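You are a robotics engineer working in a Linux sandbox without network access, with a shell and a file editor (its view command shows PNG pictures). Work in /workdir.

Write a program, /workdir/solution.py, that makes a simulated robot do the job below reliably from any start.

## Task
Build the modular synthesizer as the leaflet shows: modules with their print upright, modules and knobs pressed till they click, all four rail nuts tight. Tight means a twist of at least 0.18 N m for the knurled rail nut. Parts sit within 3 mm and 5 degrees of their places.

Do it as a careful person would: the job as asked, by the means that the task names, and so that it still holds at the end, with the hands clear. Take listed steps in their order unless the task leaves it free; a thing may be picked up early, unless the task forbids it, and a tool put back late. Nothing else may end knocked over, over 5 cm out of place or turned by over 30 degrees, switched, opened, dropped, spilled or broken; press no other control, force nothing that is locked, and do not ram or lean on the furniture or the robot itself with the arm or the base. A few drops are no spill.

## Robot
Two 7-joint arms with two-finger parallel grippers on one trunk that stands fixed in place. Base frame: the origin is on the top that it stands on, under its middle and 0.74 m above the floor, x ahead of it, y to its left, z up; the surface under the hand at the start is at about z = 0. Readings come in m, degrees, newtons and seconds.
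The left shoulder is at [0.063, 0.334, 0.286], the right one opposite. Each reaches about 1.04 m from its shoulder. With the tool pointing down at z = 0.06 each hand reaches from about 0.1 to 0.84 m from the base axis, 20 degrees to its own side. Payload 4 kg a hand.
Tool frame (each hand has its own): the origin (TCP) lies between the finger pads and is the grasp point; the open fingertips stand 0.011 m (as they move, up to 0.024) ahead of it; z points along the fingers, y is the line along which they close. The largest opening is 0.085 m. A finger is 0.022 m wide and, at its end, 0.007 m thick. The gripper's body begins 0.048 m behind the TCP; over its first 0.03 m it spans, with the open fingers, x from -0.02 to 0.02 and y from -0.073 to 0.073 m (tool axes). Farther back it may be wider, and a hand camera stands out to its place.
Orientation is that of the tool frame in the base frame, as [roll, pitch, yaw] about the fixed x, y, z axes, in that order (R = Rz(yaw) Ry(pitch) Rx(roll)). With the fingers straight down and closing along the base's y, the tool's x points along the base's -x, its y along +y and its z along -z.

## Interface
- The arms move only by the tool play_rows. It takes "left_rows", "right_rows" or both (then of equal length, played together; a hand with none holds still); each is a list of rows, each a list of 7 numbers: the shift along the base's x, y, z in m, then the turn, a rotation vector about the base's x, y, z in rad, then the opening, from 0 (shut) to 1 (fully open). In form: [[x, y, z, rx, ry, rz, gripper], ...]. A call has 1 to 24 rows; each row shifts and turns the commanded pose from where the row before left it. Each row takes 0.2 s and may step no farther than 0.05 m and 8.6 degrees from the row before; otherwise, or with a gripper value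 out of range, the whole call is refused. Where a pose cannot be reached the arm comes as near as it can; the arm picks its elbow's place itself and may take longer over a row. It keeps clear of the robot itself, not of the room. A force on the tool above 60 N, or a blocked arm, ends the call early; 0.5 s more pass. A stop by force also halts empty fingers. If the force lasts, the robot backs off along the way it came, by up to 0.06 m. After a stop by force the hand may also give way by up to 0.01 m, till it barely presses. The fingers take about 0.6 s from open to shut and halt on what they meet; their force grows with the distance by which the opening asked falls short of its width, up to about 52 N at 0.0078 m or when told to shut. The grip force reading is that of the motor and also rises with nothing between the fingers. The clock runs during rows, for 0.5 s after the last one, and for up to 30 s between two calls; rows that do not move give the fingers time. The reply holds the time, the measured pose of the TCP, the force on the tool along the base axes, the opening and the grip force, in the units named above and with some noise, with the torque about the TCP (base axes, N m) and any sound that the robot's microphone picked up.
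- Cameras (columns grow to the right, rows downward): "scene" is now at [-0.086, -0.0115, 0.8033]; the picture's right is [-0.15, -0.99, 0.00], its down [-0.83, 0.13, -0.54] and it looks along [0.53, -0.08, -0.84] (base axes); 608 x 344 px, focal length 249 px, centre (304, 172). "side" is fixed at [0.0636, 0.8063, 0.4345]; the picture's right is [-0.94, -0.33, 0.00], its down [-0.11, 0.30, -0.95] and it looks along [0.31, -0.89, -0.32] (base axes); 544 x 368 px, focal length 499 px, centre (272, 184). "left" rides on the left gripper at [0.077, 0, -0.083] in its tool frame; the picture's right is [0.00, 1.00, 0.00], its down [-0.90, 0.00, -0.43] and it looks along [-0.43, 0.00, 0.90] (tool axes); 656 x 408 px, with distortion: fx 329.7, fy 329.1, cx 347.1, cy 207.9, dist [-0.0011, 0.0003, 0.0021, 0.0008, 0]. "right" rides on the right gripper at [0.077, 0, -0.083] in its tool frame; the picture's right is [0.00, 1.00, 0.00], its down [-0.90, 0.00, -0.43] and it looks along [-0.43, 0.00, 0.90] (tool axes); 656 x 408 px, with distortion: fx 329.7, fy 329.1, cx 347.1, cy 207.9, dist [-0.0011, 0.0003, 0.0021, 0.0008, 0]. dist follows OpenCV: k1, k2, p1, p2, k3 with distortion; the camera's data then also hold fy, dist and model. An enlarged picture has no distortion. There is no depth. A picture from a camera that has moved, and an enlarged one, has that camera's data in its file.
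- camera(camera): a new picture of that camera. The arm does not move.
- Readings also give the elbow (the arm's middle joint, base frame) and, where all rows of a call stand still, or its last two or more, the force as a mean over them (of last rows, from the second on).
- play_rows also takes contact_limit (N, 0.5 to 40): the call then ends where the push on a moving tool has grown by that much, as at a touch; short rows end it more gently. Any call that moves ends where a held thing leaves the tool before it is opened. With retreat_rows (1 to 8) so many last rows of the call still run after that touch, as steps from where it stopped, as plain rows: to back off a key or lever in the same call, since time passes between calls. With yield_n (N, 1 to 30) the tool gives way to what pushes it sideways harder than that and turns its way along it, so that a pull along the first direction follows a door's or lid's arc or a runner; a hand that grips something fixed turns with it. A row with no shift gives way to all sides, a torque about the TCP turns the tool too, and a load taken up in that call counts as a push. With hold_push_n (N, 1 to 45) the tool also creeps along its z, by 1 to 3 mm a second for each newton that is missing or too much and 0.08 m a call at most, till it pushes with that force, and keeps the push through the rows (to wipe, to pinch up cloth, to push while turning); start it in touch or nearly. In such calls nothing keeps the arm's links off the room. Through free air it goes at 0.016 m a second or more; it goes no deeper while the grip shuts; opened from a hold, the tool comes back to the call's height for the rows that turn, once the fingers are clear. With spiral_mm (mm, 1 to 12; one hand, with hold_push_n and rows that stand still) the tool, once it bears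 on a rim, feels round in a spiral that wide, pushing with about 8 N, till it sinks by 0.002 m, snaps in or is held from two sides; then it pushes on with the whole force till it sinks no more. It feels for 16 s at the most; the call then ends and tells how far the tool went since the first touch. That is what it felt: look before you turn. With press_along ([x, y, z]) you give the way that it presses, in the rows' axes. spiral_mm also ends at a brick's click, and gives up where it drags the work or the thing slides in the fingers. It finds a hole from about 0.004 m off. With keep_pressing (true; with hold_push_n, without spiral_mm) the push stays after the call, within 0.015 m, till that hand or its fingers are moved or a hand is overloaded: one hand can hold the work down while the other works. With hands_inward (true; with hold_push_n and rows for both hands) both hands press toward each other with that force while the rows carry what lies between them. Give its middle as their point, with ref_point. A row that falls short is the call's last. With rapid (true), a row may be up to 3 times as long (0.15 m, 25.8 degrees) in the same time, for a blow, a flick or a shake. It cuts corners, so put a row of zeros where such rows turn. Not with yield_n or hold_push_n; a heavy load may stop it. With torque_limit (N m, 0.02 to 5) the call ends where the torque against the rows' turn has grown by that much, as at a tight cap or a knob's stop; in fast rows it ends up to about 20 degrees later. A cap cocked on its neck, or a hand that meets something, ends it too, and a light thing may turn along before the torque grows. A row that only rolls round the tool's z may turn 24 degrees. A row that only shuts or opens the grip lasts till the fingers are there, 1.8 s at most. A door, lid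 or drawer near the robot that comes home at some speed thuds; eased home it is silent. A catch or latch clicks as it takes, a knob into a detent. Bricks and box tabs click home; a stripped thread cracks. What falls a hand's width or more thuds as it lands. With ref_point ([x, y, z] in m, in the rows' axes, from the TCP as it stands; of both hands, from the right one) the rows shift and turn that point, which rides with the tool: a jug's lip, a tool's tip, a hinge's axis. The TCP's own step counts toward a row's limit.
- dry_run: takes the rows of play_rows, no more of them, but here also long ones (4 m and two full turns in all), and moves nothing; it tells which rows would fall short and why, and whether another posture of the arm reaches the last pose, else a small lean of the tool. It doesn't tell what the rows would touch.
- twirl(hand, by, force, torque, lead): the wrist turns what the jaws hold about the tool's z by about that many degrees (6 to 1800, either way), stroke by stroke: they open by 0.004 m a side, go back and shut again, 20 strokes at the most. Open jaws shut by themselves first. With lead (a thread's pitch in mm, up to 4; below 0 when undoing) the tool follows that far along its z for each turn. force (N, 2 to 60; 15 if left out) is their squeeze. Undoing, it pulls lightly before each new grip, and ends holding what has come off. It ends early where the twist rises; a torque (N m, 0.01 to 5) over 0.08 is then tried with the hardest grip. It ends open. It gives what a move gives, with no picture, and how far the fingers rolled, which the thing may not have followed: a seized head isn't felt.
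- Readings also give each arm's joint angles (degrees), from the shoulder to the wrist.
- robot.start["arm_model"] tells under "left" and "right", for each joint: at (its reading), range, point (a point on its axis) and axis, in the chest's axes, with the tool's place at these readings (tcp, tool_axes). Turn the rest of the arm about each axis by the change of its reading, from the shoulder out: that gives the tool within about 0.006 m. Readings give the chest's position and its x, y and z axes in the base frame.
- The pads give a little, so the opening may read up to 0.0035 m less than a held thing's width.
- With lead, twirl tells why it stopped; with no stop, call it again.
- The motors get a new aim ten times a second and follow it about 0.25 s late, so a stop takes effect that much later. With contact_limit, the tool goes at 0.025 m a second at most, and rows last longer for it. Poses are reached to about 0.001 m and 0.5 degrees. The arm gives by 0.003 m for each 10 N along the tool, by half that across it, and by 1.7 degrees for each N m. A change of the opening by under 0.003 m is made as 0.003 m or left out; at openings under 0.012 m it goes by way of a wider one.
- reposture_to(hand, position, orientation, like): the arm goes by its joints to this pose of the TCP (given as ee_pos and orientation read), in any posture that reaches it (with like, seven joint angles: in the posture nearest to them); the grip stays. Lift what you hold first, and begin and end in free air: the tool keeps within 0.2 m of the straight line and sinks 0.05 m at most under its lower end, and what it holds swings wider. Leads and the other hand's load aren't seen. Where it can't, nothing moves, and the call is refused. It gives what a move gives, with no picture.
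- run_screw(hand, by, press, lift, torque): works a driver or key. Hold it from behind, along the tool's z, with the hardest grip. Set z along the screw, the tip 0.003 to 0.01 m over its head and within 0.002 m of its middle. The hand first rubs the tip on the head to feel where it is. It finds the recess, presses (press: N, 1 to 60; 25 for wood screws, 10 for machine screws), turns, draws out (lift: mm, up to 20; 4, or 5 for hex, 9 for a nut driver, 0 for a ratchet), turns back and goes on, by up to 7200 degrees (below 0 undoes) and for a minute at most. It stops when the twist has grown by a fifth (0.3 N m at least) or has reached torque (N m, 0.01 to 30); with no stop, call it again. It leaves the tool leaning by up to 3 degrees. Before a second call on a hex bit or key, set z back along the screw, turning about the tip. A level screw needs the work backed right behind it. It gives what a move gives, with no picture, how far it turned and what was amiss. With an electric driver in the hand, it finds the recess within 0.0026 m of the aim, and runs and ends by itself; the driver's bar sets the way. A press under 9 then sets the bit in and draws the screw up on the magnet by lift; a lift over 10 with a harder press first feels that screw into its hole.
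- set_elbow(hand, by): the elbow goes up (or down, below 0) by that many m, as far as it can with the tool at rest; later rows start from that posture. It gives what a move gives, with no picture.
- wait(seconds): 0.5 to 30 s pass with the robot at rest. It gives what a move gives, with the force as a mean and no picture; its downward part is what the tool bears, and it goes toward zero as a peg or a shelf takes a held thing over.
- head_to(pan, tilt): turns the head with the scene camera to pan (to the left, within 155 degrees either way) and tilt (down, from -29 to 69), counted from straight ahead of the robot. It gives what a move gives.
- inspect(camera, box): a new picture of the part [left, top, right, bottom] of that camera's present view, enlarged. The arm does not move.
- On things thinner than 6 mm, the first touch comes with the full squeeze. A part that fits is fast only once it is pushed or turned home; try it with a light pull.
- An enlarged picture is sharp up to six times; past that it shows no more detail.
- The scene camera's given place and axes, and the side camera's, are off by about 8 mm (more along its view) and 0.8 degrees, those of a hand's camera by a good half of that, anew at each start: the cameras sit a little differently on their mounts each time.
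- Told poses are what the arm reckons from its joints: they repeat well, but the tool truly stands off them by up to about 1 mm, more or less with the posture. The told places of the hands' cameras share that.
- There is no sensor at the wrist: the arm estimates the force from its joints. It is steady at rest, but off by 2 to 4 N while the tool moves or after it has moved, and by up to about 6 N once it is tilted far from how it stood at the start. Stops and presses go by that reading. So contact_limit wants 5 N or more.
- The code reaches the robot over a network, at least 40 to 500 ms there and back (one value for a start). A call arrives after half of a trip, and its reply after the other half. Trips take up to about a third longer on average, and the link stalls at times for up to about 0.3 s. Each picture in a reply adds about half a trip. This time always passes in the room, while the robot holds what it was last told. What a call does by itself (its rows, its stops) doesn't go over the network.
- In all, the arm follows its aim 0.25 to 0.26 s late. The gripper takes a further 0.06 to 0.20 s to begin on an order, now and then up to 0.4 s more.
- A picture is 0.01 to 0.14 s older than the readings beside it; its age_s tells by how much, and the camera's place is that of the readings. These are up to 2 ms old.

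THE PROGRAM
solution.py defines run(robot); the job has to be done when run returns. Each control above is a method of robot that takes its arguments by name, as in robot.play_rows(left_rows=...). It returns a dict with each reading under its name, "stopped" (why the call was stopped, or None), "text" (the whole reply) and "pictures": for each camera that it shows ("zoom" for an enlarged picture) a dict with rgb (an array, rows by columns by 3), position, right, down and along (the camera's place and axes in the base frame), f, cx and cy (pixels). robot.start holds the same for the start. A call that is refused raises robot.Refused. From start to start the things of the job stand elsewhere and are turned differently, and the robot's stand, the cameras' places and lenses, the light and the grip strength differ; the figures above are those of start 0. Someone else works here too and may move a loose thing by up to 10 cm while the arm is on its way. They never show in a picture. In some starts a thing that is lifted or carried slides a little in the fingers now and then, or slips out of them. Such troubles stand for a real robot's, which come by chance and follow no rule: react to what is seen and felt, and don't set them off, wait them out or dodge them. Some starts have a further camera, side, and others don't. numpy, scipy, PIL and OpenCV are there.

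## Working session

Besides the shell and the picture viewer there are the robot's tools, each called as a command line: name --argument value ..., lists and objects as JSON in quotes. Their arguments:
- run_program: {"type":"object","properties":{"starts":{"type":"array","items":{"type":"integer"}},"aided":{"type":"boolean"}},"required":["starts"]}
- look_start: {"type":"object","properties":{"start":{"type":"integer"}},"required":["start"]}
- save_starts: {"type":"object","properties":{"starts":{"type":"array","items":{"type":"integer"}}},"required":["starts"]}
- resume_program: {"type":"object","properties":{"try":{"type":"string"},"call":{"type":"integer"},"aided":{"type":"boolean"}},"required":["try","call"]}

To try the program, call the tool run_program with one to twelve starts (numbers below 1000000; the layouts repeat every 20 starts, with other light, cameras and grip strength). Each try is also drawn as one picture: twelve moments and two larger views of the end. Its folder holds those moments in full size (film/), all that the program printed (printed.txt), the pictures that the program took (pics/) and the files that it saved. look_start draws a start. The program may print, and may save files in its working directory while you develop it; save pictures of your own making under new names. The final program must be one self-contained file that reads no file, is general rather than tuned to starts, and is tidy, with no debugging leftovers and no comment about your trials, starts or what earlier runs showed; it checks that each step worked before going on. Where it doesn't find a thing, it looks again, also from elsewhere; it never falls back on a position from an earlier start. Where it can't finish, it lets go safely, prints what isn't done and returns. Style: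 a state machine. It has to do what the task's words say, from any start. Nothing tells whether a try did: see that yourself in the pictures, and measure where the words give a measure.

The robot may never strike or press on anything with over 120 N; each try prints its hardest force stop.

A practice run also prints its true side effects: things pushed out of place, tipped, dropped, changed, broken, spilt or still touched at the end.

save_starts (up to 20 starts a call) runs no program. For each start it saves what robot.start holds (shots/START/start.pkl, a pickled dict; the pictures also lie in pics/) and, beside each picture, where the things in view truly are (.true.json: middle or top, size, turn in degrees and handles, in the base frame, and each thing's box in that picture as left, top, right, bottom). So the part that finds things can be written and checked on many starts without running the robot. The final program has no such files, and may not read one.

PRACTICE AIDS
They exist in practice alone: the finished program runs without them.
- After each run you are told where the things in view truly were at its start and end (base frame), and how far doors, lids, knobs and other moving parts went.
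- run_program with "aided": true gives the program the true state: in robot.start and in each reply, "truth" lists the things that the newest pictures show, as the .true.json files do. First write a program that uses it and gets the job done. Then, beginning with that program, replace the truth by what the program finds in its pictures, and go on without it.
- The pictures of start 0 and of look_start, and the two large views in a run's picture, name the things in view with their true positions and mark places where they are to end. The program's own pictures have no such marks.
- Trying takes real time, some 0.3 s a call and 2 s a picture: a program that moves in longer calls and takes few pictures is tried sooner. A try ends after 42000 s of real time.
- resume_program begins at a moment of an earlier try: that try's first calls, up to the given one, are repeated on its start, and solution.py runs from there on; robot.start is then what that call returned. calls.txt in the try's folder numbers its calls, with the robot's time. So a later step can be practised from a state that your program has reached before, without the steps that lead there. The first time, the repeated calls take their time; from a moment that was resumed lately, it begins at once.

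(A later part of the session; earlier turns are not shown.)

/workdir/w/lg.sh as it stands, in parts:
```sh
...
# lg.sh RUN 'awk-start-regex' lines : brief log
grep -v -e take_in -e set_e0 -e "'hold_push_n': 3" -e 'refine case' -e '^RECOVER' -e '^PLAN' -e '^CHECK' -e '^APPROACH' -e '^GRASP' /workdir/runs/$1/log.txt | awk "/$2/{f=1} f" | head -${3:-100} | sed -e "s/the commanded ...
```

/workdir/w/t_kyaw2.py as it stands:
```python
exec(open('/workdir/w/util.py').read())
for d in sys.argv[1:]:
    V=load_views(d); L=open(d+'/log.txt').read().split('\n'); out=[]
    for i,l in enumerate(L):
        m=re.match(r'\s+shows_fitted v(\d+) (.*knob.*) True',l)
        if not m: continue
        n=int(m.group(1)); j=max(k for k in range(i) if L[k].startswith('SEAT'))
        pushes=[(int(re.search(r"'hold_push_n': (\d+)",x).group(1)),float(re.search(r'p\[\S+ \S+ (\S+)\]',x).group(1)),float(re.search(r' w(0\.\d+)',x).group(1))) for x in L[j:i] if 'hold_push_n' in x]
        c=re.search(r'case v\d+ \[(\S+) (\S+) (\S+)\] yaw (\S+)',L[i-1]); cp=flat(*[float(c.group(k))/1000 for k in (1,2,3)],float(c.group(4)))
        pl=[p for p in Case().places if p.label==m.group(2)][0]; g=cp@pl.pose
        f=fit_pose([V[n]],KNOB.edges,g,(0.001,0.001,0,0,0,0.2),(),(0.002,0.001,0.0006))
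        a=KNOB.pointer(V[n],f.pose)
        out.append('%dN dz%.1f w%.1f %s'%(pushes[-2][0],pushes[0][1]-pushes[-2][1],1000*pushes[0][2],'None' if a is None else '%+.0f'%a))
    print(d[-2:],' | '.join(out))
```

run_program --starts '[87,88,89,91,92,93,94,95,96,98,106,110]'

```text
start 87: the program ran to its end; ended at 2236 s after 996 calls; force stops 0; side effects: none; picture: runs/029_start87/film.png
truly, at the start (base frame, m): module case middle [0.35, 0.15, 0.046], turned -90.0 degrees; clamp rail middle [0.475, 0.15, 0.017], turned -91.0 degrees; clamp rail middle [0.525, 0.15, 0.017], turned -89.0 degrees; oscillator module middle [0.485, 0.395, 0.035], turned -90.0 degrees; wobbler module middle [0.312, 0.544, 0.035], turned -106.0 degrees; filter module middle [0.52, 0.546, 0.035], turned 60.0 degrees; envelope module middle [0.542, -0.124, 0.035], turned -105.0 degrees; output module middle [0.32, 0.385, 0.035], turned -90.0 degrees; knurled rail nut middle [0.501, -0.222, 0.019], turned -31.0 degrees; knurled rail nut middle [0.49, -0.288, 0.019], turned 58.0 degrees; knurled rail nut middle [0.612, -0.21, 0.013], turned 83.0 degrees; knurled rail nut middle [0.554, -0.198, 0.019], turned -72.0 degrees; module knob middle [0.269, -0.292, 0.02], turned 138.0 degrees; module knob middle [0.209, -0.052, 0.009], turned 128.0 degrees; module knob middle [0.376, -0.272, 0.02], turned 162.0 degrees; module knob middle [0.241, -0.197, 0.02], turned 10.0 degrees
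truly, at the end (base frame, m): module case middle [0.35, 0.15, 0.046], turned -90.0 degrees; clamp rail middle [0.411, 0.149, 0.063], turned 90.0 degrees; clamp rail middle [0.29, 0.151, 0.063], turned 90.0 degrees; oscillator module middle [0.35, 0.246, 0.053], turned -90.0 degrees; wobbler module middle [0.35, 0.196, 0.053], turned -90.0 degrees; filter module middle [0.35, 0.147, 0.053], turned -90.0 degrees; envelope module middle [0.35, 0.094, 0.053], turned -90.0 degrees; output module middle [0.35, 0.046, 0.053], turned -90.0 degrees; knurled rail nut middle [0.411, 0.009, 0.076], turned -29.0 degrees; knurled rail nut middle [0.41, 0.291, 0.076], turned -9.0 degrees; knurled rail nut middle [0.29, 0.009, 0.076], turned -7.0 degrees; knurled rail nut middle [0.289, 0.291, 0.076], turned -103.0 degrees; module knob middle [0.386, 0.046, 0.068], turned -89.0 degrees; module knob middle [0.386, 0.147, 0.068], turned -89.0 degrees; module knob middle [0.314, 0.094, 0.068], turned -91.0 degrees; module knob middle [0.314, 0.147, 0.068], turned -91.0 degrees
The synthesizer is built.

start 88: the program ran to its end; ended at 2326 s after 1125 calls; force stops 0; side effects: none; picture: runs/029_start88/film.png
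truly, at the start (base frame, m): module case middle [0.3, 0.0, 0.046], turned -90.0 degrees; clamp rail middle [0.425, 0.0, 0.017], turned -91.0 degrees; clamp rail middle [0.475, 0.0, 0.017], turned -89.0 degrees; oscillator module middle [0.455, 0.234, 0.035], turned -41.0 degrees; wobbler module middle [0.231, 0.325, 0.035], turned 65.0 degrees; filter module middle [0.437, 0.421, 0.035], turned 58.0 degrees; envelope module middle [0.51, -0.256, 0.035], turned -173.0 degrees; output module middle [0.27, 0.235, 0.035], turned -90.0 degrees; knurled rail nut middle [0.391, -0.37, 0.019], turned 90.0 degrees; knurled rail nut middle [0.464, -0.424, 0.019], turned -162.0 degrees; knurled rail nut middle [0.438, -0.245, 0.019], turned -25.0 degrees; knurled rail nut middle [0.429, -0.313, 0.019], turned -148.0 degrees; module knob middle [0.271, -0.261, 0.02], turned -32.0 degrees; module knob middle [0.367, -0.48, 0.009], turned -8.0 degrees; module knob middle [0.364, -0.42, 0.02], turned 99.0 degrees; module knob middle [0.186, -0.423, 0.02], turned 131.0 degrees
truly, at the end (base frame, m): module case middle [0.3, 0.0, 0.046], turned -90.0 degrees; clamp rail middle [0.36, -0.001, 0.063], turned -90.0 degrees; clamp rail middle [0.239, 0.0, 0.063], turned -90.0 degrees; oscillator module middle [0.3, 0.096, 0.053], turned -90.0 degrees; wobbler module middle [0.3, 0.045, 0.053], turned -90.0 degrees; filter module middle [0.3, -0.003, 0.053], turned -90.0 degrees; envelope module middle [0.3, -0.056, 0.053], turned -90.0 degrees; output module middle [0.3, -0.104, 0.053], turned -90.0 degrees; knurled rail nut middle [0.361, 0.141, 0.076], turned -122.0 degrees; knurled rail nut middle [0.361, -0.141, 0.076], turned 142.0 degrees; knurled rail nut middle [0.24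, 0.141, 0.076], turned -138.0 degrees; knurled rail nut middle [0.24, -0.141, 0.076], turned 167.0 degrees; module knob middle [0.264, 0.097, 0.068], turned -90.0 degrees; module knob middle [0.336, -0.105, 0.068], turned -89.0 degrees; module knob middle [0.336, 0.045, 0.068], turned -89.0 degrees; module knob middle [0.264, -0.056, 0.068], turned -90.0 degrees
The synthesizer is built.

start 89: the program ran to its end; ended at 2659 s after 1123 calls; force stops 0; side effects: none; picture: runs/029_start89/film.png
truly, at the start (base frame, m): module case middle [0.36, -0.225, 0.046], turned -89.0 degrees; clamp rail middle [0.475, -0.25, 0.017], turned -91.0 degrees; clamp rail middle [0.525, -0.25, 0.017], turned -89.0 degrees; oscillator module middle [0.485, -0.005, 0.035], turned -90.0 degrees; wobbler module middle [0.288, 0.084, 0.035], turned 46.0 degrees; filter module middle [0.457, 0.161, 0.035], turned -63.0 degrees; envelope module middle [0.519, -0.581, 0.035], turned 174.0 degrees; output module middle [0.32, -0.015, 0.035], turned -90.0 degrees; knurled rail nut middle [0.604, -0.612, 0.013], turned 89.0 degrees; knurled rail nut middle [0.501, -0.691, 0.019], turned -179.0 degrees; knurled rail nut middle [0.551, -0.713, 0.013], turned -177.0 degrees; knurled rail nut middle [0.45, -0.685, 0.019], turned -128.0 degrees; module knob middle [0.329, -0.506, 0.02], turned -93.0 degrees; module knob middle [0.281, -0.62, 0.02], turned -33.0 degrees; module knob middle [0.395, -0.643, 0.02], turned 171.0 degrees; module knob middle [0.211, -0.441, 0.009], turned 20.0 degrees
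truly, at the end (base frame, m): module case middle [0.36, -0.225, 0.046], turned -89.0 degrees; clamp rail middle [0.3, -0.225, 0.063], turned -89.0 degrees; clamp rail middle [0.421, -0.224, 0.063], turned -90.0 degrees; oscillator module middle [0.359, -0.128, 0.053], turned -89.0 degrees; wobbler module middle [0.36, -0.179, 0.053], turned -89.0 degrees; filter module middle [0.36, -0.227, 0.053], turned -89.0 degrees; envelope module middle [0.361, -0.28, 0.053], turned -89.0 degrees; output module middle [0.362, -0.329, 0.053], turned -89.0 degrees; knurled rail nut middle [0.298, -0.084, 0.076], turned 73.0 degrees; knurled rail nut middle [0.422, -0.365, 0.076], turned 138.0 degrees; knurled rail nut middle [0.419, -0.083, 0.076], turned -158.0 degrees; knurled rail nut middle [0.301, -0.366, 0.076], turned -96.0 degrees; module knob middle [0.395, -0.128, 0.068], turned -90.0 degrees; module knob middle [0.397, -0.28, 0.068], turned -90.0 degrees; module knob middle [0.396, -0.179, 0.068], turned -89.0 degrees; module knob middle [0.396, -0.227, 0.068], turned -90.0 degrees
The synthesizer is built.

start 91: the program ran to its end; ended at 2392 s after 1095 calls; force stops 0; side effects: none; picture: runs/029_start91/film.png
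truly, at the start (base frame, m): module case middle [0.35, -0.15, 0.046], turned -90.0 degrees; clamp rail middle [0.475, -0.15, 0.017], turned -91.0 degrees; clamp rail middle [0.525, -0.15, 0.017], turned -89.0 degrees; oscillator module middle [0.52, 0.087, 0.035], turned -97.0 degrees; wobbler module middle [0.316, 0.191, 0.035], turned 83.0 degrees; filter module middle [0.517, 0.193, 0.035], turned -115.0 degrees; envelope module middle [0.519, -0.408, 0.035], turned 0.0 degrees; output module middle [0.32, 0.085, 0.035], turned -90.0 degrees; knurled rail nut middle [0.431, -0.377, 0.019], turned 24.0 degrees; knurled rail nut middle [0.548, -0.622, 0.013], turned 178.0 degrees; knurled rail nut middle [0.461, -0.585, 0.019], turned 45.0 degrees; knurled rail nut middle [0.577, -0.551, 0.019], turned -76.0 degrees; module knob middle [0.267, -0.468, 0.02], turned -35.0 degrees; module knob middle [0.387, -0.436, 0.02], turned 78.0 degrees; module knob middle [0.316, -0.592, 0.02], turned -54.0 degrees; module knob middle [0.369, -0.479, 0.02], turned 84.0 degrees
truly, at the end (base frame, m): module case middle [0.35, -0.15, 0.046], turned -90.0 degrees; clamp rail middle [0.289, -0.15, 0.063], turned 90.0 degrees; clamp rail middle [0.411, -0.15, 0.063], turned -90.0 degrees; oscillator module middle [0.35, -0.053, 0.053], turned -90.0 degrees; wobbler module middle [0.35, -0.104, 0.053], turned -90.0 degrees; filter module middle [0.35, -0.152, 0.053], turned -90.0 degrees; envelope module middle [0.35, -0.206, 0.053], turned -90.0 degrees; output module middle [0.35, -0.254, 0.053], turned -90.0 degrees; knurled rail nut middle [0.29, -0.009, 0.076], turned -87.0 degrees; knurled rail nut middle [0.411, -0.009, 0.076], turned 148.0 degrees; knurled rail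 nut middle [0.289, -0.291, 0.076], turned 161.0 degrees; knurled rail nut middle [0.41, -0.291, 0.076], turned -99.0 degrees; module knob middle [0.386, -0.206, 0.068], turned -90.0 degrees; module knob middle [0.386, -0.104, 0.068], turned -89.0 degrees; module knob middle [0.386, -0.254, 0.068], turned -90.0 degrees; module knob middle [0.386, -0.152, 0.068], turned -90.0 degrees
The synthesizer is built.

start 92: the program ran to its end; ended at 2036 s after 942 calls; force stops 0; side effects: none; picture: runs/029_start92/film.png
truly, at the start (base frame, m): module case middle [0.35, -0.15, 0.046], turned -90.0 degrees; clamp rail middle [0.475, -0.15, 0.017], turned -91.0 degrees; clamp rail middle [0.525, -0.15, 0.017], turned -89.0 degrees; oscillator module middle [0.485, 0.095, 0.035], turned -90.0 degrees; wobbler module middle [0.299, 0.204, 0.035], turned -55.0 degrees; filter module middle [0.513, 0.217, 0.035], turned -112.0 degrees; envelope module middle [0.597, -0.415, 0.034], turned 83.0 degrees; output module middle [0.32, 0.085, 0.035], turned -90.0 degrees; knurled rail nut middle [0.575, -0.327, 0.019], turned -162.0 degrees; knurled rail nut middle [0.476, -0.583, 0.019], turned 139.0 degrees; knurled rail nut middle [0.466, -0.447, 0.019], turned 9.0 degrees; knurled rail nut middle [0.603, -0.559, 0.013], turned -87.0 degrees; module knob middle [0.34, -0.427, 0.02], turned 68.0 degrees; module knob middle [0.201, -0.531, 0.009], turned -69.0 degrees; module knob middle [0.232, -0.387, 0.02], turned -67.0 degrees; module knob middle [0.338, -0.365, 0.02], turned 180.0 degrees
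truly, at the end (base frame, m): module case middle [0.35, -0.15, 0.046], turned -90.0 degrees; clamp rail middle [0.289, -0.149, 0.063], turned -90.0 degrees; clamp rail middle [0.411, -0.15, 0.063], turned -90.0 degrees; oscillator module middle [0.351, -0.053, 0.053], turned -90.0 degrees; wobbler module middle [0.351, -0.104, 0.053], turned -90.0 degrees; filter module middle [0.35, -0.153, 0.053], turned -90.0 degrees; envelope module middle [0.35, -0.206, 0.053], turned -90.0 degrees; output module middle [0.35, -0.254, 0.053], turned -90.0 degrees; knurled rail nut middle [0.41, -0.291, 0.076], turned 25.0 degrees; knurled rail nut middle [0.289, -0.291, 0.076], turned -134.0 degrees; knurled rail nut middle [0.29, -0.009, 0.076], turned -103.0 degrees; knurled rail nut middle [0.411, -0.009, 0.076], turned -116.0 degrees; module knob middle [0.315, -0.053, 0.068], turned -88.0 degrees; module knob middle [0.386, -0.206, 0.068], turned -89.0 degrees; module knob middle [0.386, -0.254, 0.068], turned -92.0 degrees; module knob middle [0.314, -0.152, 0.068], turned -90.0 degrees
The synthesizer is built.

start 93: the program ran to its end; ended at 2173 s after 958 calls; force stops 0; side effects: none; picture: runs/029_start93/film.png
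truly, at the start (base frame, m): module case middle [0.347, -0.257, 0.046], turned -91.0 degrees; clamp rail middle [0.472, -0.258, 0.017], turned -91.0 degrees; clamp rail middle [0.522, -0.259, 0.017], turned -90.0 degrees; oscillator module middle [0.486, -0.013, 0.035], turned -91.0 degrees; wobbler module middle [0.307, 0.147, 0.035], turned 111.0 degrees; filter module middle [0.487, 0.087, 0.035], turned -91.0 degrees; envelope module middle [0.479, -0.493, 0.035], turned -91.0 degrees; output module middle [0.474, 0.181, 0.035], turned 59.0 degrees; knurled rail nut middle [0.46, -0.565, 0.019], turned 94.0 degrees; knurled rail nut middle [0.504, -0.677, 0.019], turned 83.0 degrees; knurled rail nut middle [0.579, -0.601, 0.019], turned 55.0 degrees; knurled rail nut middle [0.568, -0.701, 0.019], turned -34.0 degrees; module knob middle [0.282, -0.579, 0.02], turned -128.0 degrees; module knob middle [0.279, -0.686, 0.02], turned -55.0 degrees; module knob middle [0.185, -0.432, 0.009], turned -87.0 degrees; module knob middle [0.181, -0.537, 0.009], turned 103.0 degrees
truly, at the end (base frame, m): module case middle [0.348, -0.257, 0.046], turned -91.0 degrees; clamp rail middle [0.287, -0.256, 0.063], turned 89.0 degrees; clamp rail middle [0.408, -0.257, 0.063], turned -91.0 degrees; oscillator module middle [0.349, -0.16, 0.053], turned -91.0 degrees; wobbler module middle [0.348, -0.211, 0.053], turned -91.0 degrees; filter module middle [0.348, -0.259, 0.053], turned -91.0 degrees; envelope module middle [0.347, -0.312, 0.053], turned -91.0 degrees; output module middle [0.346, -0.361, 0.053], turned -91.0 degrees; knurled rail nut middle [0.289, -0.115, 0.076], turned -23.0 degrees; knurled rail nut middle [0.406, -0.399, 0.076], turned 177.0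 degrees; knurled rail nut middle [0.41, -0.117, 0.076], turned 35.0 degrees; knurled rail nut middle [0.285, -0.397, 0.076], turned 55.0 degrees; module knob middle [0.384, -0.211, 0.068], turned -92.0 degrees; module knob middle [0.384, -0.26, 0.068], turned -90.0 degrees; module knob middle [0.383, -0.313, 0.068], turned -91.0 degrees; module knob middle [0.311, -0.312, 0.068], turned -90.0 degrees
The synthesizer is built.

start 94: the program ran to its end; ended at 2342 s after 961 calls; force stops 0; side effects: none; picture: runs/029_start94/film.png
truly, at the start (base frame, m): module case middle [0.35, -0.15, 0.046], turned -90.0 degrees; clamp rail middle [0.475, -0.15, 0.017], turned -91.0 degrees; clamp rail middle [0.525, -0.15, 0.017], turned -89.0 degrees; oscillator module middle [0.478, 0.123, 0.035], turned -93.0 degrees; wobbler module middle [0.285, 0.203, 0.035], turned -66.0 degrees; filter module middle [0.529, 0.258, 0.035], turned -162.0 degrees; envelope module middle [0.485, -0.385, 0.035], turned -90.0 degrees; output module middle [0.32, 0.085, 0.035], turned -90.0 degrees; knurled rail nut middle [0.585, -0.524, 0.019], turned -92.0 degrees; knurled rail nut middle [0.458, -0.579, 0.019], turned 98.0 degrees; knurled rail nut middle [0.484, -0.441, 0.019], turned -70.0 degrees; knurled rail nut middle [0.558, -0.469, 0.019], turned -138.0 degrees; module knob middle [0.381, -0.487, 0.02], turned 17.0 degrees; module knob middle [0.184, -0.41, 0.009], turned 44.0 degrees; module knob middle [0.288, -0.574, 0.02], turned 166.0 degrees; module knob middle [0.268, -0.482, 0.02], turned -105.0 degrees
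truly, at the end (base frame, m): module case middle [0.35, -0.15, 0.046], turned -90.0 degrees; clamp rail middle [0.289, -0.15, 0.063], turned 90.0 degrees; clamp rail middle [0.411, -0.149, 0.063], turned -90.0 degrees; oscillator module middle [0.35, -0.054, 0.053], turned -90.0 degrees; wobbler module middle [0.35, -0.104, 0.053], turned -90.0 degrees; filter module middle [0.35, -0.153, 0.053], turned -90.0 degrees; envelope module middle [0.35, -0.206, 0.053], turned -90.0 degrees; output module middle [0.35, -0.254, 0.053], turned -90.0 degrees; knurled rail nut middle [0.41, -0.291, 0.076], turned -118.0 degrees; knurled rail nut middle [0.289, -0.291, 0.076], turned -168.0 degrees; knurled rail nut middle [0.29, -0.009, 0.076], turned 179.0 degrees; knurled rail nut middle [0.411, -0.009, 0.076], turned -125.0 degrees; module knob middle [0.386, -0.054, 0.068], turned -91.0 degrees; module knob middle [0.386, -0.104, 0.068], turned -90.0 degrees; module knob middle [0.314, -0.153, 0.068], turned -90.0 degrees; module knob middle [0.386, -0.153, 0.068], turned -89.0 degrees
The synthesizer is built.

start 95: the program ran to its end; ended at 2426 s after 1084 calls; force stops 0; side effects: none; picture: runs/029_start95/film.png
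truly, at the start (base frame, m): module case middle [0.35, 0.15, 0.046], turned -90.0 degrees; clamp rail middle [0.475, 0.15, 0.017], turned -91.0 degrees; clamp rail middle [0.525, 0.15, 0.017], turned -89.0 degrees; oscillator module middle [0.529, 0.442, 0.035], turned -50.0 degrees; wobbler module middle [0.331, 0.566, 0.035], turned -163.0 degrees; filter module middle [0.486, 0.551, 0.035], turned 94.0 degrees; envelope module middle [0.548, -0.091, 0.035], turned -17.0 degrees; output module middle [0.32, 0.385, 0.035], turned -90.0 degrees; knurled rail nut middle [0.473, -0.314, 0.013], turned 0.0 degrees; knurled rail nut middle [0.479, -0.212, 0.019], turned -7.0 degrees; knurled rail nut middle [0.571, -0.268, 0.019], turned -94.0 degrees; knurled rail nut middle [0.454, -0.138, 0.019], turned 176.0 degrees; module knob middle [0.206, -0.181, 0.009], turned 106.0 degrees; module knob middle [0.237, -0.221, 0.02], turned 101.0 degrees; module knob middle [0.399, -0.166, 0.02], turned 168.0 degrees; module knob middle [0.389, -0.309, 0.009], turned 0.0 degrees
truly, at the end (base frame, m): module case middle [0.35, 0.15, 0.046], turned -90.0 degrees; clamp rail middle [0.411, 0.15, 0.063], turned -90.0 degrees; clamp rail middle [0.29, 0.15, 0.063], turned 90.0 degrees; oscillator module middle [0.35, 0.246, 0.053], turned -90.0 degrees; wobbler module middle [0.35, 0.196, 0.053], turned -90.0 degrees; filter module middle [0.35, 0.147, 0.053], turned -90.0 degrees; envelope module middle [0.35, 0.094, 0.053], turned -90.0 degrees; output module middle [0.35, 0.046, 0.053], turned -90.0 degrees; knurled rail nut middle [0.411, 0.009, 0.076], turned 61.0 degrees; knurled rail nut middle [0.29, 0.291, 0.076], turned -3.0 degrees; knurled rail nut middle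 [0.29, 0.009, 0.076], turned -155.0 degrees; knurled rail nut middle [0.411, 0.291, 0.076], turned 113.0 degrees; module knob middle [0.386, 0.046, 0.068], turned -90.0 degrees; module knob middle [0.386, 0.147, 0.068], turned -90.0 degrees; module knob middle [0.386, 0.246, 0.068], turned -89.0 degrees; module knob middle [0.314, 0.094, 0.068], turned -90.0 degrees
The synthesizer is built.

start 96: the program ran to its end; ended at 2526 s after 1066 calls; force stops 0; side effects: none; picture: runs/029_start96/film.png
truly, at the start (base frame, m): module case middle [0.35, -0.15, 0.046], turned -90.0 degrees; clamp rail middle [0.475, -0.15, 0.017], turned -91.0 degrees; clamp rail middle [0.514, -0.1, 0.017], turned 86.0 degrees; oscillator module middle [0.485, 0.095, 0.035], turned -90.0 degrees; wobbler module middle [0.293, 0.195, 0.035], turned -34.0 degrees; filter module middle [0.496, 0.258, 0.035], turned -126.0 degrees; envelope module middle [0.485, -0.385, 0.035], turned -90.0 degrees; output module middle [0.32, 0.085, 0.035], turned -90.0 degrees; knurled rail nut middle [0.563, -0.561, 0.019], turned 149.0 degrees; knurled rail nut middle [0.469, -0.595, 0.019], turned 0.0 degrees; knurled rail nut middle [0.612, -0.426, 0.013], turned 78.0 degrees; knurled rail nut middle [0.576, -0.478, 0.019], turned -118.0 degrees; module knob middle [0.298, -0.43, 0.02], turned -73.0 degrees; module knob middle [0.203, -0.393, 0.009], turned -148.0 degrees; module knob middle [0.306, -0.563, 0.02], turned -60.0 degrees; module knob middle [0.268, -0.367, 0.02], turned 38.0 degrees
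truly, at the end (base frame, m): module case middle [0.35, -0.15, 0.046], turned -90.0 degrees; clamp rail middle [0.289, -0.149, 0.063], turned -90.0 degrees; clamp rail middle [0.41, -0.149, 0.063], turned 90.0 degrees; oscillator module middle [0.35, -0.053, 0.053], turned -90.0 degrees; wobbler module middle [0.35, -0.104, 0.053], turned -90.0 degrees; filter module middle [0.35, -0.152, 0.053], turned -90.0 degrees; envelope module middle [0.35, -0.205, 0.053], turned -90.0 degrees; output module middle [0.35, -0.254, 0.053], turned -90.0 degrees; knurled rail nut middle [0.29, -0.291, 0.076], turned -87.0 degrees; knurled rail nut middle [0.411, -0.291, 0.076], turned -29.0 degrees; knurled rail nut middle [0.29, -0.009, 0.076], turned 49.0 degrees; knurled rail nut middle [0.411, -0.009, 0.076], turned -171.0 degrees; module knob middle [0.386, -0.104, 0.068], turned -90.0 degrees; module knob middle [0.386, -0.205, 0.068], turned -89.0 degrees; module knob middle [0.386, -0.152, 0.068], turned -89.0 degrees; module knob middle [0.386, -0.053, 0.068], turned -91.0 degrees
The synthesizer is built.

start 98: the program ran to its end; ended at 2370 s after 1027 calls; force stops 0; side effects: none; picture: runs/029_start98/film.png
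truly, at the start (base frame, m): module case middle [0.35, -0.25, 0.046], turned -90.0 degrees; clamp rail middle [0.475, -0.25, 0.017], turned -91.0 degrees; clamp rail middle [0.525, -0.25, 0.017], turned -89.0 degrees; oscillator module middle [0.485, -0.005, 0.035], turned -90.0 degrees; wobbler module middle [0.315, 0.152, 0.035], turned -29.0 degrees; filter module middle [0.513, 0.103, 0.035], turned 108.0 degrees; envelope module middle [0.505, -0.475, 0.035], turned -80.0 degrees; output module middle [0.32, -0.015, 0.035], turned -90.0 degrees; knurled rail nut middle [0.494, -0.687, 0.019], turned 110.0 degrees; knurled rail nut middle [0.581, -0.661, 0.019], turned 113.0 degrees; knurled rail nut middle [0.579, -0.562, 0.019], turned 27.0 degrees; knurled rail nut middle [0.447, -0.583, 0.019], turned 148.0 degrees; module knob middle [0.274, -0.688, 0.02], turned 25.0 degrees; module knob middle [0.415, -0.689, 0.02], turned 164.0 degrees; module knob middle [0.182, -0.433, 0.009], turned -125.0 degrees; module knob middle [0.215, -0.619, 0.009], turned -30.0 degrees
truly, at the end (base frame, m): module case middle [0.35, -0.25, 0.046], turned -90.0 degrees; clamp rail middle [0.289, -0.25, 0.063], turned 90.0 degrees; clamp rail middle [0.411, -0.25, 0.063], turned -90.0 degrees; oscillator module middle [0.351, -0.154, 0.053], turned -90.0 degrees; wobbler module middle [0.351, -0.205, 0.053], turned -90.0 degrees; filter module middle [0.35, -0.253, 0.053], turned -90.0 degrees; envelope module middle [0.35, -0.306, 0.053], turned -90.0 degrees; output module middle [0.35, -0.354, 0.053], turned -90.0 degrees; knurled rail nut middle [0.41, -0.392, 0.076], turned 88.0 degrees; knurled rail nut middle [0.289, -0.391, 0.076], turned -157.0 degrees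; knurled rail nut middle [0.411, -0.11, 0.076], turned -4.0 degrees; knurled rail nut middle [0.29, -0.109, 0.076], turned 32.0 degrees; module knob middle [0.314, -0.306, 0.068], turned -90.0 degrees; module knob middle [0.314, -0.253, 0.068], turned -91.0 degrees; module knob middle [0.386, -0.253, 0.068], turned -90.0 degrees; module knob middle [0.386, -0.355, 0.068], turned -89.0 degrees
The synthesizer is built.

start 106: the program ran to its end; ended at 2267 s after 1007 calls; force stops 0; side effects: none; picture: runs/029_start106/film.png
truly, at the start (base frame, m): module case middle [0.35, -0.25, 0.046], turned -90.0 degrees; clamp rail middle [0.475, -0.25, 0.017], turned -91.0 degrees; clamp rail middle [0.525, -0.25, 0.017], turned -89.0 degrees; oscillator module middle [0.485, -0.005, 0.035], turned -90.0 degrees; wobbler module middle [0.332, 0.105, 0.035], turned 147.0 degrees; filter module middle [0.49, 0.134, 0.035], turned 3.0 degrees; envelope module middle [0.485, -0.485, 0.035], turned -90.0 degrees; output module middle [0.32, -0.015, 0.035], turned -90.0 degrees; knurled rail nut middle [0.487, -0.612, 0.019], turned -87.0 degrees; knurled rail nut middle [0.436, -0.65, 0.019], turned 102.0 degrees; knurled rail nut middle [0.58, -0.58, 0.019], turned -134.0 degrees; knurled rail nut middle [0.528, -0.66, 0.019], turned -26.0 degrees; module knob middle [0.266, -0.721, 0.009], turned 12.0 degrees; module knob middle [0.342, -0.606, 0.02], turned -55.0 degrees; module knob middle [0.236, -0.593, 0.02], turned -14.0 degrees; module knob middle [0.384, -0.567, 0.02], turned 74.0 degrees
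truly, at the end (base frame, m): module case middle [0.351, -0.25, 0.046], turned -90.0 degrees; clamp rail middle [0.411, -0.251, 0.063], turned -91.0 degrees; clamp rail middle [0.29, -0.25, 0.063], turned 90.0 degrees; oscillator module middle [0.351, -0.154, 0.053], turned -90.0 degrees; wobbler module middle [0.351, -0.204, 0.053], turned -90.0 degrees; filter module middle [0.351, -0.253, 0.053], turned -90.0 degrees; envelope module middle [0.35, -0.306, 0.053], turned -90.0 degrees; output module middle [0.35, -0.354, 0.053], turned -90.0 degrees; knurled rail nut middle [0.411, -0.391, 0.076], turned -112.0 degrees; knurled rail nut middle [0.412, -0.109, 0.076], turned 84.0 degrees; knurled rail nut middle [0.291, -0.109, 0.076], turned 107.0 degrees; knurled rail nut middle [0.29, -0.391, 0.076], turned 93.0 degrees; module knob middle [0.314, -0.306, 0.068], turned -90.0 degrees; module knob middle [0.386, -0.306, 0.068], turned -90.0 degrees; module knob middle [0.386, -0.354, 0.068], turned -90.0 degrees; module knob middle [0.387, -0.204, 0.068], turned -90.0 degrees
The synthesizer is built.

start 110: the program ran to its end; ended at 2709 s after 1216 calls; force stops 0; side effects: none; picture: runs/029_start110/film.png
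truly, at the start (base frame, m): module case middle [0.304, 0.113, 0.046], turned 86.0 degrees; clamp rail middle [0.425, 0.1, 0.017], turned -91.0 degrees; clamp rail middle [0.475, 0.1, 0.017], turned -89.0 degrees; oscillator module middle [0.419, 0.381, 0.035], turned -157.0 degrees; wobbler module middle [0.196, 0.437, 0.035], turned -41.0 degrees; filter module middle [0.451, 0.499, 0.035], turned -88.0 degrees; envelope module middle [0.435, -0.135, 0.035], turned -90.0 degrees; output module middle [0.27, 0.335, 0.035], turned -90.0 degrees; knurled rail nut middle [0.484, -0.216, 0.019], turned -60.0 degrees; knurled rail nut middle [0.426, -0.243, 0.019], turned -20.0 degrees; knurled rail nut middle [0.552, -0.264, 0.013], turned -90.0 degrees; knurled rail nut middle [0.535, -0.185, 0.019], turned 64.0 degrees; module knob middle [0.295, -0.183, 0.02], turned -157.0 degrees; module knob middle [0.156, -0.16, 0.009], turned -117.0 degrees; module knob middle [0.315, -0.241, 0.02], turned 86.0 degrees; module knob middle [0.28, -0.292, 0.02], turned 152.0 degrees
truly, at the end (base frame, m): module case middle [0.301, 0.111, 0.046], turned 85.0 degrees; clamp rail middle [0.36, 0.106, 0.063], turned -95.0 degrees; clamp rail middle [0.24, 0.117, 0.063], turned -95.0 degrees; oscillator module middle [0.292, 0.015, 0.053], turned 85.0 degrees; wobbler module middle [0.297, 0.066, 0.053], turned 85.0 degrees; filter module middle [0.301, 0.114, 0.053], turned 85.0 degrees; envelope module middle [0.305, 0.167, 0.053], turned 85.0 degrees; output module middle [0.309, 0.215, 0.053], turned 85.0 degrees; knurled rail nut middle [0.228, -0.024, 0.076], turned -151.0 degrees; knurled rail nut middle [0.252, 0.257, 0.076], turned -54.0 degrees; knurled rail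 nut middle [0.349, -0.035, 0.076], turned -70.0 degrees; knurled rail nut middle [0.373, 0.246, 0.076], turned 64.0 degrees; module knob middle [0.256, 0.018, 0.068], turned 85.0 degrees; module knob middle [0.269, 0.17, 0.068], turned 85.0 degrees; module knob middle [0.328, 0.012, 0.068], turned 85.0 degrees; module knob middle [0.261, 0.069, 0.068], turned 84.0 degrees
The synthesizer is built.
```

```bash
cd /workdir; for d in runs/029_start*; do echo "$d: $(grep -c '!!' $d/log.txt) rose $(grep -c 'rose to the torque' $d/log.txt) snaps $(grep -c 'heard: snap' $d/log.txt) spirals $(grep -c spiral_mm $d/log.txt) other: $(grep -o 'heard: [a-z ,]*' $d/log.txt | grep -v 'heard: snap$' | sort | uniq -c | tr '\n' ' ')"; grep '!!' $d/log.txt | grep -v 'is built' | cut -c1-130; done; python w/t_kyaw2.py runs/029_* | sed -e 's/[0-9]*N dz[0-9.]* w[0-9.]* //g'
```

```text
runs/029_start106: 2 rose 4 snaps 13 spirals 0 other: 
!! align: the right hand was stopped: stopped in row 6 (right hand): the held thing left the tool; the commanded pose is now the m
runs/029_start110: 5 rose 4 snaps 13 spirals 2 other: 
!! stage: the right hand has no way there
!! seat: the rail nut did not go into its place
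!! seat: the rail nut did not go into its place
!! grasp: the knob was not lifted: stopped in row 4 (right hand): the held thing left the tool; the commanded pose is now the meas
runs/029_start87: 2 rose 4 snaps 13 spirals 5 other: 
!! approach: the output module is not where it was
runs/029_start88: 5 rose 4 snaps 13 spirals 0 other: 
!! seat: the clamp rail did not go into its place
!! seat: the clamp rail did not go into its place
!! stage: the right hand has no way there
!! seat: the knob has turned in the fingers
runs/029_start89: 1 rose 4 snaps 13 spirals 0 other: 
runs/029_start91: 2 rose 4 snaps 13 spirals 3 other: 
!! approach: the envelope module is not where it was
runs/029_start92: 1 rose 4 snaps 13 spirals 0 other: 
runs/029_start93: 2 rose 4 snaps 13 spirals 1 other: 
!! approach: the wobbler module is not where it was
runs/029_start94: 2 rose 4 snaps 13 spirals 1 other: 
!! approach: the knob is not where it was
runs/029_start95: 2 rose 4 snaps 13 spirals 2 other: 
!! seat: the envelope module did not go into its place
runs/029_start96: 2 rose 4 snaps 13 spirals 0 other: 
!! approach: the envelope module is not where it was
runs/029_start98: 2 rose 4 snaps 13 spirals 2 other: 
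!! grasp: the filter module was not lifted: stopped in row 5 (left hand): the held thing left the tool; the commanded pose is now 
06 +0 | None | +1 | +0 | +0 | -0 | -1 | +1
10 -0 | +1 | -1 | +0 | -0 | -2 | -0 | +0
87 -2 | -0 | +1 | +1 | -2 | -1 | -2 | +1
88 +1 | +0 | +1 | +0 | -1 | +0 | +0 | +1
89 -0 | -1 | +0 | -1 | +1 | +0 | +0 | +0
91 +1 | +1 | +0 | -0 | -0 | -0 | +1 | -0
92 +2 | +2 | +1 | -0 | -0 | +1 | +0 | -1
93 -0 | -1 | -1 | +1 | +0 | +0 | +1 | -0
94 -0 | +0 | +0 | +2 | +0 | +2 | -1 | -1
95 +1 | +0 | +2 | -0 | +2 | -0 | -1 | +0
96 -1 | +0 | -0 | +1 | +1 | +1 | +2 | +1
98 None | None | None | +0 | None | None | None | None
```

```bash
cd /workdir; grep -e pointer -e 'SEAT.*knob' runs/029_start98/log.txt | cut -c1-50 | tr '\n' ';' | sed 's/  */ /g'; echo; ctx(){ for n in $(grep -n "$2" runs/$1/log.txt | cut -d: -f1); do echo "--- $1 line $n"; sed -n "$((n-$3)),$((n+$4))p" runs/$1/log.txt | grep -v -e set_e -e take_in | sed -e "s/the commanded pose is now the measured one//" -e "s/'hold_push_n'/push/" -e "s/'contact_limit'/lim/" -e 's/ real [0-9]*//' -e 's/stopped in row//' | cut -c1-260; done; }; ctx 029_start110 'nut did not go' 8 0; ctx 029_start110 'no way' 6 8; ctx 029_start88 'rail did not go' 7 0;  ctx 029_start88 'no way' 6 8; ctx 029_start95 'did not go' 8 10
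```

```text
 pointer v566 137 ; pointer v580 0 ;SEAT [581 t1643 real 2811] lower knob of the oscil; pointer v586 -1 ; pointer v599 179 ; pointer v612 0 ;SEAT [613 t1706 real 2894] upper knob of the oscil; pointer v617 -2 ; pointer v630 None ; pointer v634 None ; pointer v638 None ; pointer v655 24 ; pointer v657 -2 ; pointer v660 -5 ; pointer v668 -40 ; pointer v684 2 ;SEAT [685 t1818 real 3035] upper knob of the wobbl; pointer v689 2 ; pointer v702 164 ; pointer v720 1 ;SEAT [721 t1879 real 3125] lower knob of the filte; pointer v725 1 ; pointer v738 None ; pointer v742 None ; pointer v746 29 ; pointer v757 -2 ; pointer v760 -2 ; pointer v768 None ; pointer v772 None ; pointer v776 None ; pointer v793 -10 ; pointer v795 0 ; pointer v799 -13 ; pointer v808 -111 ; pointer v825 1 ;SEAT [826 t2040 real 3328] lower knob of the envel; pointer v830 0 ; pointer v842 None ; pointer v847 None ; pointer v853 None ; pointer v871 -33 ; pointer v873 -1 ; pointer v877 2 ; pointer v886 149 ; pointer v898 0 ;SEAT [899 t2162 real 3475] upper knob of the outpu; pointer v904 0 ; pointer v916 -125 ; pointer v928 -1 ; pointer v931 0 ; pointer v939 -131 ; pointer v953 2 ;SEAT [954 t2247 real 3592] upper knob of the filte; pointer v958 2 ; pointer v971 -50 ; pointer v985 7 ; pointer v988 -3 ; pointer v996 -53 ; pointer v1012 -1 ;SEAT [1013 t2342 real 3717] upper knob of the enve; pointer v1018 -1 ;
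--- 029_start110 line 278
ALIGN [468 t753] 
    in_hand v472 [0.4 -0.5 0.0][ 0. -0. -0.] 
    refine case v473 [302.8 111.9 10.8] yaw 86.37 tilt 0.56 moved [-1.4 -0.0 -0.1] yaw 0.17 share 0.80 doubt 0.19 
SEAT [473 t760] lower left rail nut offsets [1.2 -0.3 1.0]
   [477 t767.4] r play_7 {lim: 6} p[354.8 -31.8 111.9] o[179.4, 0.0, -3.9] F[0.2, 2.4, 0.5] w0.0252  3 (right hand): TOUCH 
   [478 t770.6] r play_12 {push: 7} p[355.1 -31.3 111.6] o[179.8, 0.0, -3.9] F[0.4, 3.1, 5.3] w0.0252  
   [479 t788.1] r play_5 {push: 7, 'spiral_mm': 4} p[357.3 -31.9 105.4] o[179.9, -0.1, -3.4] F[-0.7, 0.5, 7.2] w0.0252  ['the right tool went since the first touch: [0.0021, -0.0004, -0.0061]']
!! seat: the rail nut did not go into its place
--- 029_start110 line 287
RECOVER [479 t788] 
ALIGN [480 t790] 
    in_hand v483 [0.1 0.2 0.0][-0. -0. -0.] 
    refine case v484 [301.0 111.7 10.7] yaw 85.82 tilt 0.58 moved [-1.7 -0.3 -0.1] yaw -0.55 share 0.83 doubt 0.17 
SEAT [484 t792] lower left rail nut offsets [3.4 0.6 0.7]
   [486 t796.3] r play_7 {lim: 6} p[351.8 -32.8 111.6] o[179.4, 0.3, -4.5] F[-0.9, 1.4, 1.7] w0.0252  3 (right hand): TOUCH 
   [487 t799.4] r play_12 {push: 7} p[351.7 -32.3 111.4] o[179.5, 0.1, -4.6] F[-0.5, 0.2, 7.5] w0.0252  
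   [488 t804.3] r play_5 {push: 7, 'spiral_mm': 4} p[353.5 -33.2 105.7] o[179.7, 0.2, -4.5] F[-0.6, 1.7, 1.4] w0.0252  5 (right hand): it sank and bears again, or is held from two sides ['the right tool went since the first touch: [0.0014, -0.0009, -0.006]']
!! seat: the rail nut did not go into its place
--- 029_start110 line 254
    refine v429 moved [-0.6 0.2 -0.0] yaw -0.00 share 0.91 
GRASP [429 t690] 
   [435 t700.3] r play_8 {lim: 10} p[562.8 -264.2 28.4] o[179.8, 12.0, 0.1] F[-1.6, 1.1, 0.7] w0.0348  
STAGE [438 t705] 
    in_hand v439 [0.3 -0.2 0.0][-0. -0.  0.] 
   [441 t709.8] r repos0 {} p[562.4 -262.4 188.6] o[179.9, 12.0, 0.2] F[-1.1, 1.2, 0.3] w0.026  [array([ -2,  42, -17,  69,   9,  81, -14], dtype=int32), array([ 6, 41,  0, 69, -1, 81, -6], dtype=int32), array([ 6, 41,  0, 69, -1, 81, -6], dtype=int32)]
!! stage: the right hand has no way there
RECOVER [441 t710] 
STAGE [442 t712] 
    in_hand v443 [0.1 -0.0 0.0][-0.  0.  0.] 
    in_hand v447 [0.0 -0.0 0.0][-0.  0. -0.] 
   [448 t723.0] r play_9 {lim: 11} p[468.6 -128.5 35.1] o[-179.6, -60.4, -90.5] F[-1.9, 1.5, 4.6] w0.026  
FIND [450 t726] rail nut [468.8 -139.8 19.6]
--- 029_start88 line 190
   [325 t480.4] r play_8 {lim: 10} p[473.5 72.4 36.6] o[180.0, -0.1, 90.6] F[-3.2, -0.5, -0.4] w0.0264  
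ALIGN [328 t485] 
    in_hand v331 [-0.0 0.0 0.0][-0.   -0.    0.02] 
    refine case v332 [299.7 -2.1 11.2] yaw -90.43 tilt 0.17 moved [-0.7 0.0 0.5] yaw -0.18 share 0.94 doubt 0.16 
SEAT [332 t488] lower rail offsets [-0.4 -0.2 -0.1 0.1 -0.2 -1.4]
   [337 t495.6] r play_11 {lim: 6} p[239.9 72.6 101.8] o[180.0, 0.2, 89.5] F[-2.3, 1.1, -3.5] w0.0148  5 (right hand): TOUCH 
   [338 t498.6] r play_12 {push: 7} p[240.3 73.2 90.0] o[179.9, 0.7, 89.5] F[-3.3, -1.0, 5.7] w0.0148  
!! seat: the clamp rail did not go into its place
--- 029_start88 line 198
RECOVER [338 t499] 
ALIGN [339 t500] 
    in_hand v342 [0.0 0.2 0.0][ 0. -0.  0.] 
    refine case v343 [299.7 -2.2 11.5] yaw -90.46 tilt 0.29 moved [0.0 -0.2 0.2] yaw -0.03 share 0.94 doubt 0.17 
SEAT [343 t502] lower rail offsets [-0.3 0.3 -1.4 0.1 0.3 -0.4]
   [345 t506.6] r play_11 {lim: 6} p[239.8 73.0 90.1] o[-179.6, 0.6, 89.5] F[-3.0, -0.8, -0.3] w0.0148  10 (right hand): TOUCH 
   [346 t509.6] r play_12 {push: 7} p[240.0 73.5 89.9] o[-179.7, 0.5, 89.5] F[-3.2, -0.2, 5.8] w0.0148  
!! seat: the clamp rail did not go into its place
--- 029_start88 line 695
    refine v1030 moved [0.4 -0.1 0.0] yaw -0.00 share 0.88 
GRASP [1030 t2183] 
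   [1035 t2190.6] r play_8 {lim: 10} p[426.4 -388.5 37.9] o[-179.9, 5.2, -105.3] F[0.3, 0.8, 0.6] w0.0283  
STAGE [1038 t2195] 
    in_hand v1039 [-0.3 0.1 -0.0][-0. -0. -0.] 
    pointer v1039 160 
   REFUSED reposture_to was refused: it found no way there; nothing moved
   [1043 t2201.4] r repos0 {} p[427.5 -387.7 188.2] o[-179.8, 5.5, -105.2] F[-0.7, -1.4, -1.1] w0.0189  [array([ 14,  18,  36, 112, -19,  55, -73], dtype=int32), array([-13,  16,   0, 111,  -6,  52, -87], dtype=int32), array([-12,  16,   1, 111,  -7,  52, -86]
!! stage: the right hand has no way there
RECOVER [1043 t2201] 
STAGE [1044 t2203] 
    in_hand v1045 [-0.0 0.0 -0.0][-0. -0.  0.] 
    pointer v1045 -1 
    in_hand v1048 [-0.0 -0.1 -0.0][-0. -0. -0.] 
    pointer v1048 -1 
--- 029_start88 line 697
   [1035 t2190.6] r play_8 {lim: 10} p[426.4 -388.5 37.9] o[-179.9, 5.2, -105.3] F[0.3, 0.8, 0.6] w0.0283  
STAGE [1038 t2195] 
    in_hand v1039 [-0.3 0.1 -0.0][-0. -0. -0.] 
    pointer v1039 160 
   REFUSED reposture_to was refused: it found no way there; nothing moved
   [1043 t2201.4] r repos0 {} p[427.5 -387.7 188.2] o[-179.8, 5.5, -105.2] F[-0.7, -1.4, -1.1] w0.0189  [array([ 14,  18,  36, 112, -19,  55, -73], dtype=int32), array([-13,  16,   0, 111,  -6,  52, -87], dtype=int32), array([-12,  16,   1, 111,  -7,  52, -86]
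!! stage: the right hand has no way there
RECOVER [1043 t2201] 
STAGE [1044 t2203] 
    in_hand v1045 [-0.0 0.0 -0.0][-0. -0.  0.] 
    pointer v1045 -1 
    in_hand v1048 [-0.0 -0.1 -0.0][-0. -0. -0.] 
    pointer v1048 -1 
   [1049 t2210.3] r play_9 {lim: 11} p[489.6 -229.3 37.9] o[-179.7, -57.4, -90.6] F[-1.3, -0.7, -1.0] w0.0189  
FIND [1051 t2213] knob [489.5 -241.1 22.6]
--- 029_start95 line 128
    in_hand v213 [1.8 -0.1 1.7][-0.    2.29  0.  ] 
    refine case v214 [351.1 149.8 10.4] yaw -89.98 tilt 0.10 moved [-0.1 -0.2 -0.1] yaw 0.02 share 0.92 doubt 0.11 
    in_hand v217 [0.0 -0.0 0.0][-0.  0.  0.] 
    refine case v218 [351.3 150.0 10.4] yaw -89.97 tilt 0.18 moved [0.1 0.2 0.0] yaw 0.01 share 0.87 doubt 0.10 
SEAT [218 t342] envelope module offsets [0.2 0.3 0.2 0.2 -0.1 0.4]
   [221 t348.4] l play_12 {lim: 6} p[351.6 92.2 116.1] o[-179.8, 2.0, 90.3] F[-1.7, 0.4, 1.0] w0.0082  4 (left hand): TOUCH 
   [222 t351.5] l play_12 {push: 7} p[351.7 92.2 115.9] o[180.0, 2.2, 90.3] F[-1.3, 1.6, 7.3] w0.0082  
   [223 t368.3] l play_5 {push: 7, 'spiral_mm': 4} p[350.9 97.9 112.4] o[179.4, 3.1, 92.4] F[2.2, -1.9, 3.5] w0.0082  ['the left tool went since the first touch: [-0.0009, 0.0055, -0.0034]']
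!! seat: the envelope module did not go into its place
RECOVER [223 t368] 
ALIGN [224 t370] 
    in_hand v228 [-2.1 0.1 1.6][-0.   -6.78  0.  ] 
    refine case v229 [351.5 150.0 10.4] yaw -89.95 tilt 0.24 moved [0.2 -0.0 -0.0] yaw 0.02 share 0.88 doubt 0.09 
    in_hand v233 [0.0 -0.1 -0.0][-0. -0.  0.] 
    refine case v234 [351.2 149.7 10.3] yaw -89.98 tilt 0.24 moved [-0.3 -0.3 -0.1] yaw -0.03 share 0.93 doubt 0.10 
SEAT [234 t377] envelope module offsets [-0.3 0.2 0.1 -0.3 -0.0 -0.2]
   [236 t382.6] l play_12 {lim: 6} p[350.7 92.8 93.1] o[179.6, -4.5, 90.3] F[-1.1, 0.4, 0.4] w0.0082  12 (left hand): TOUCH 
```

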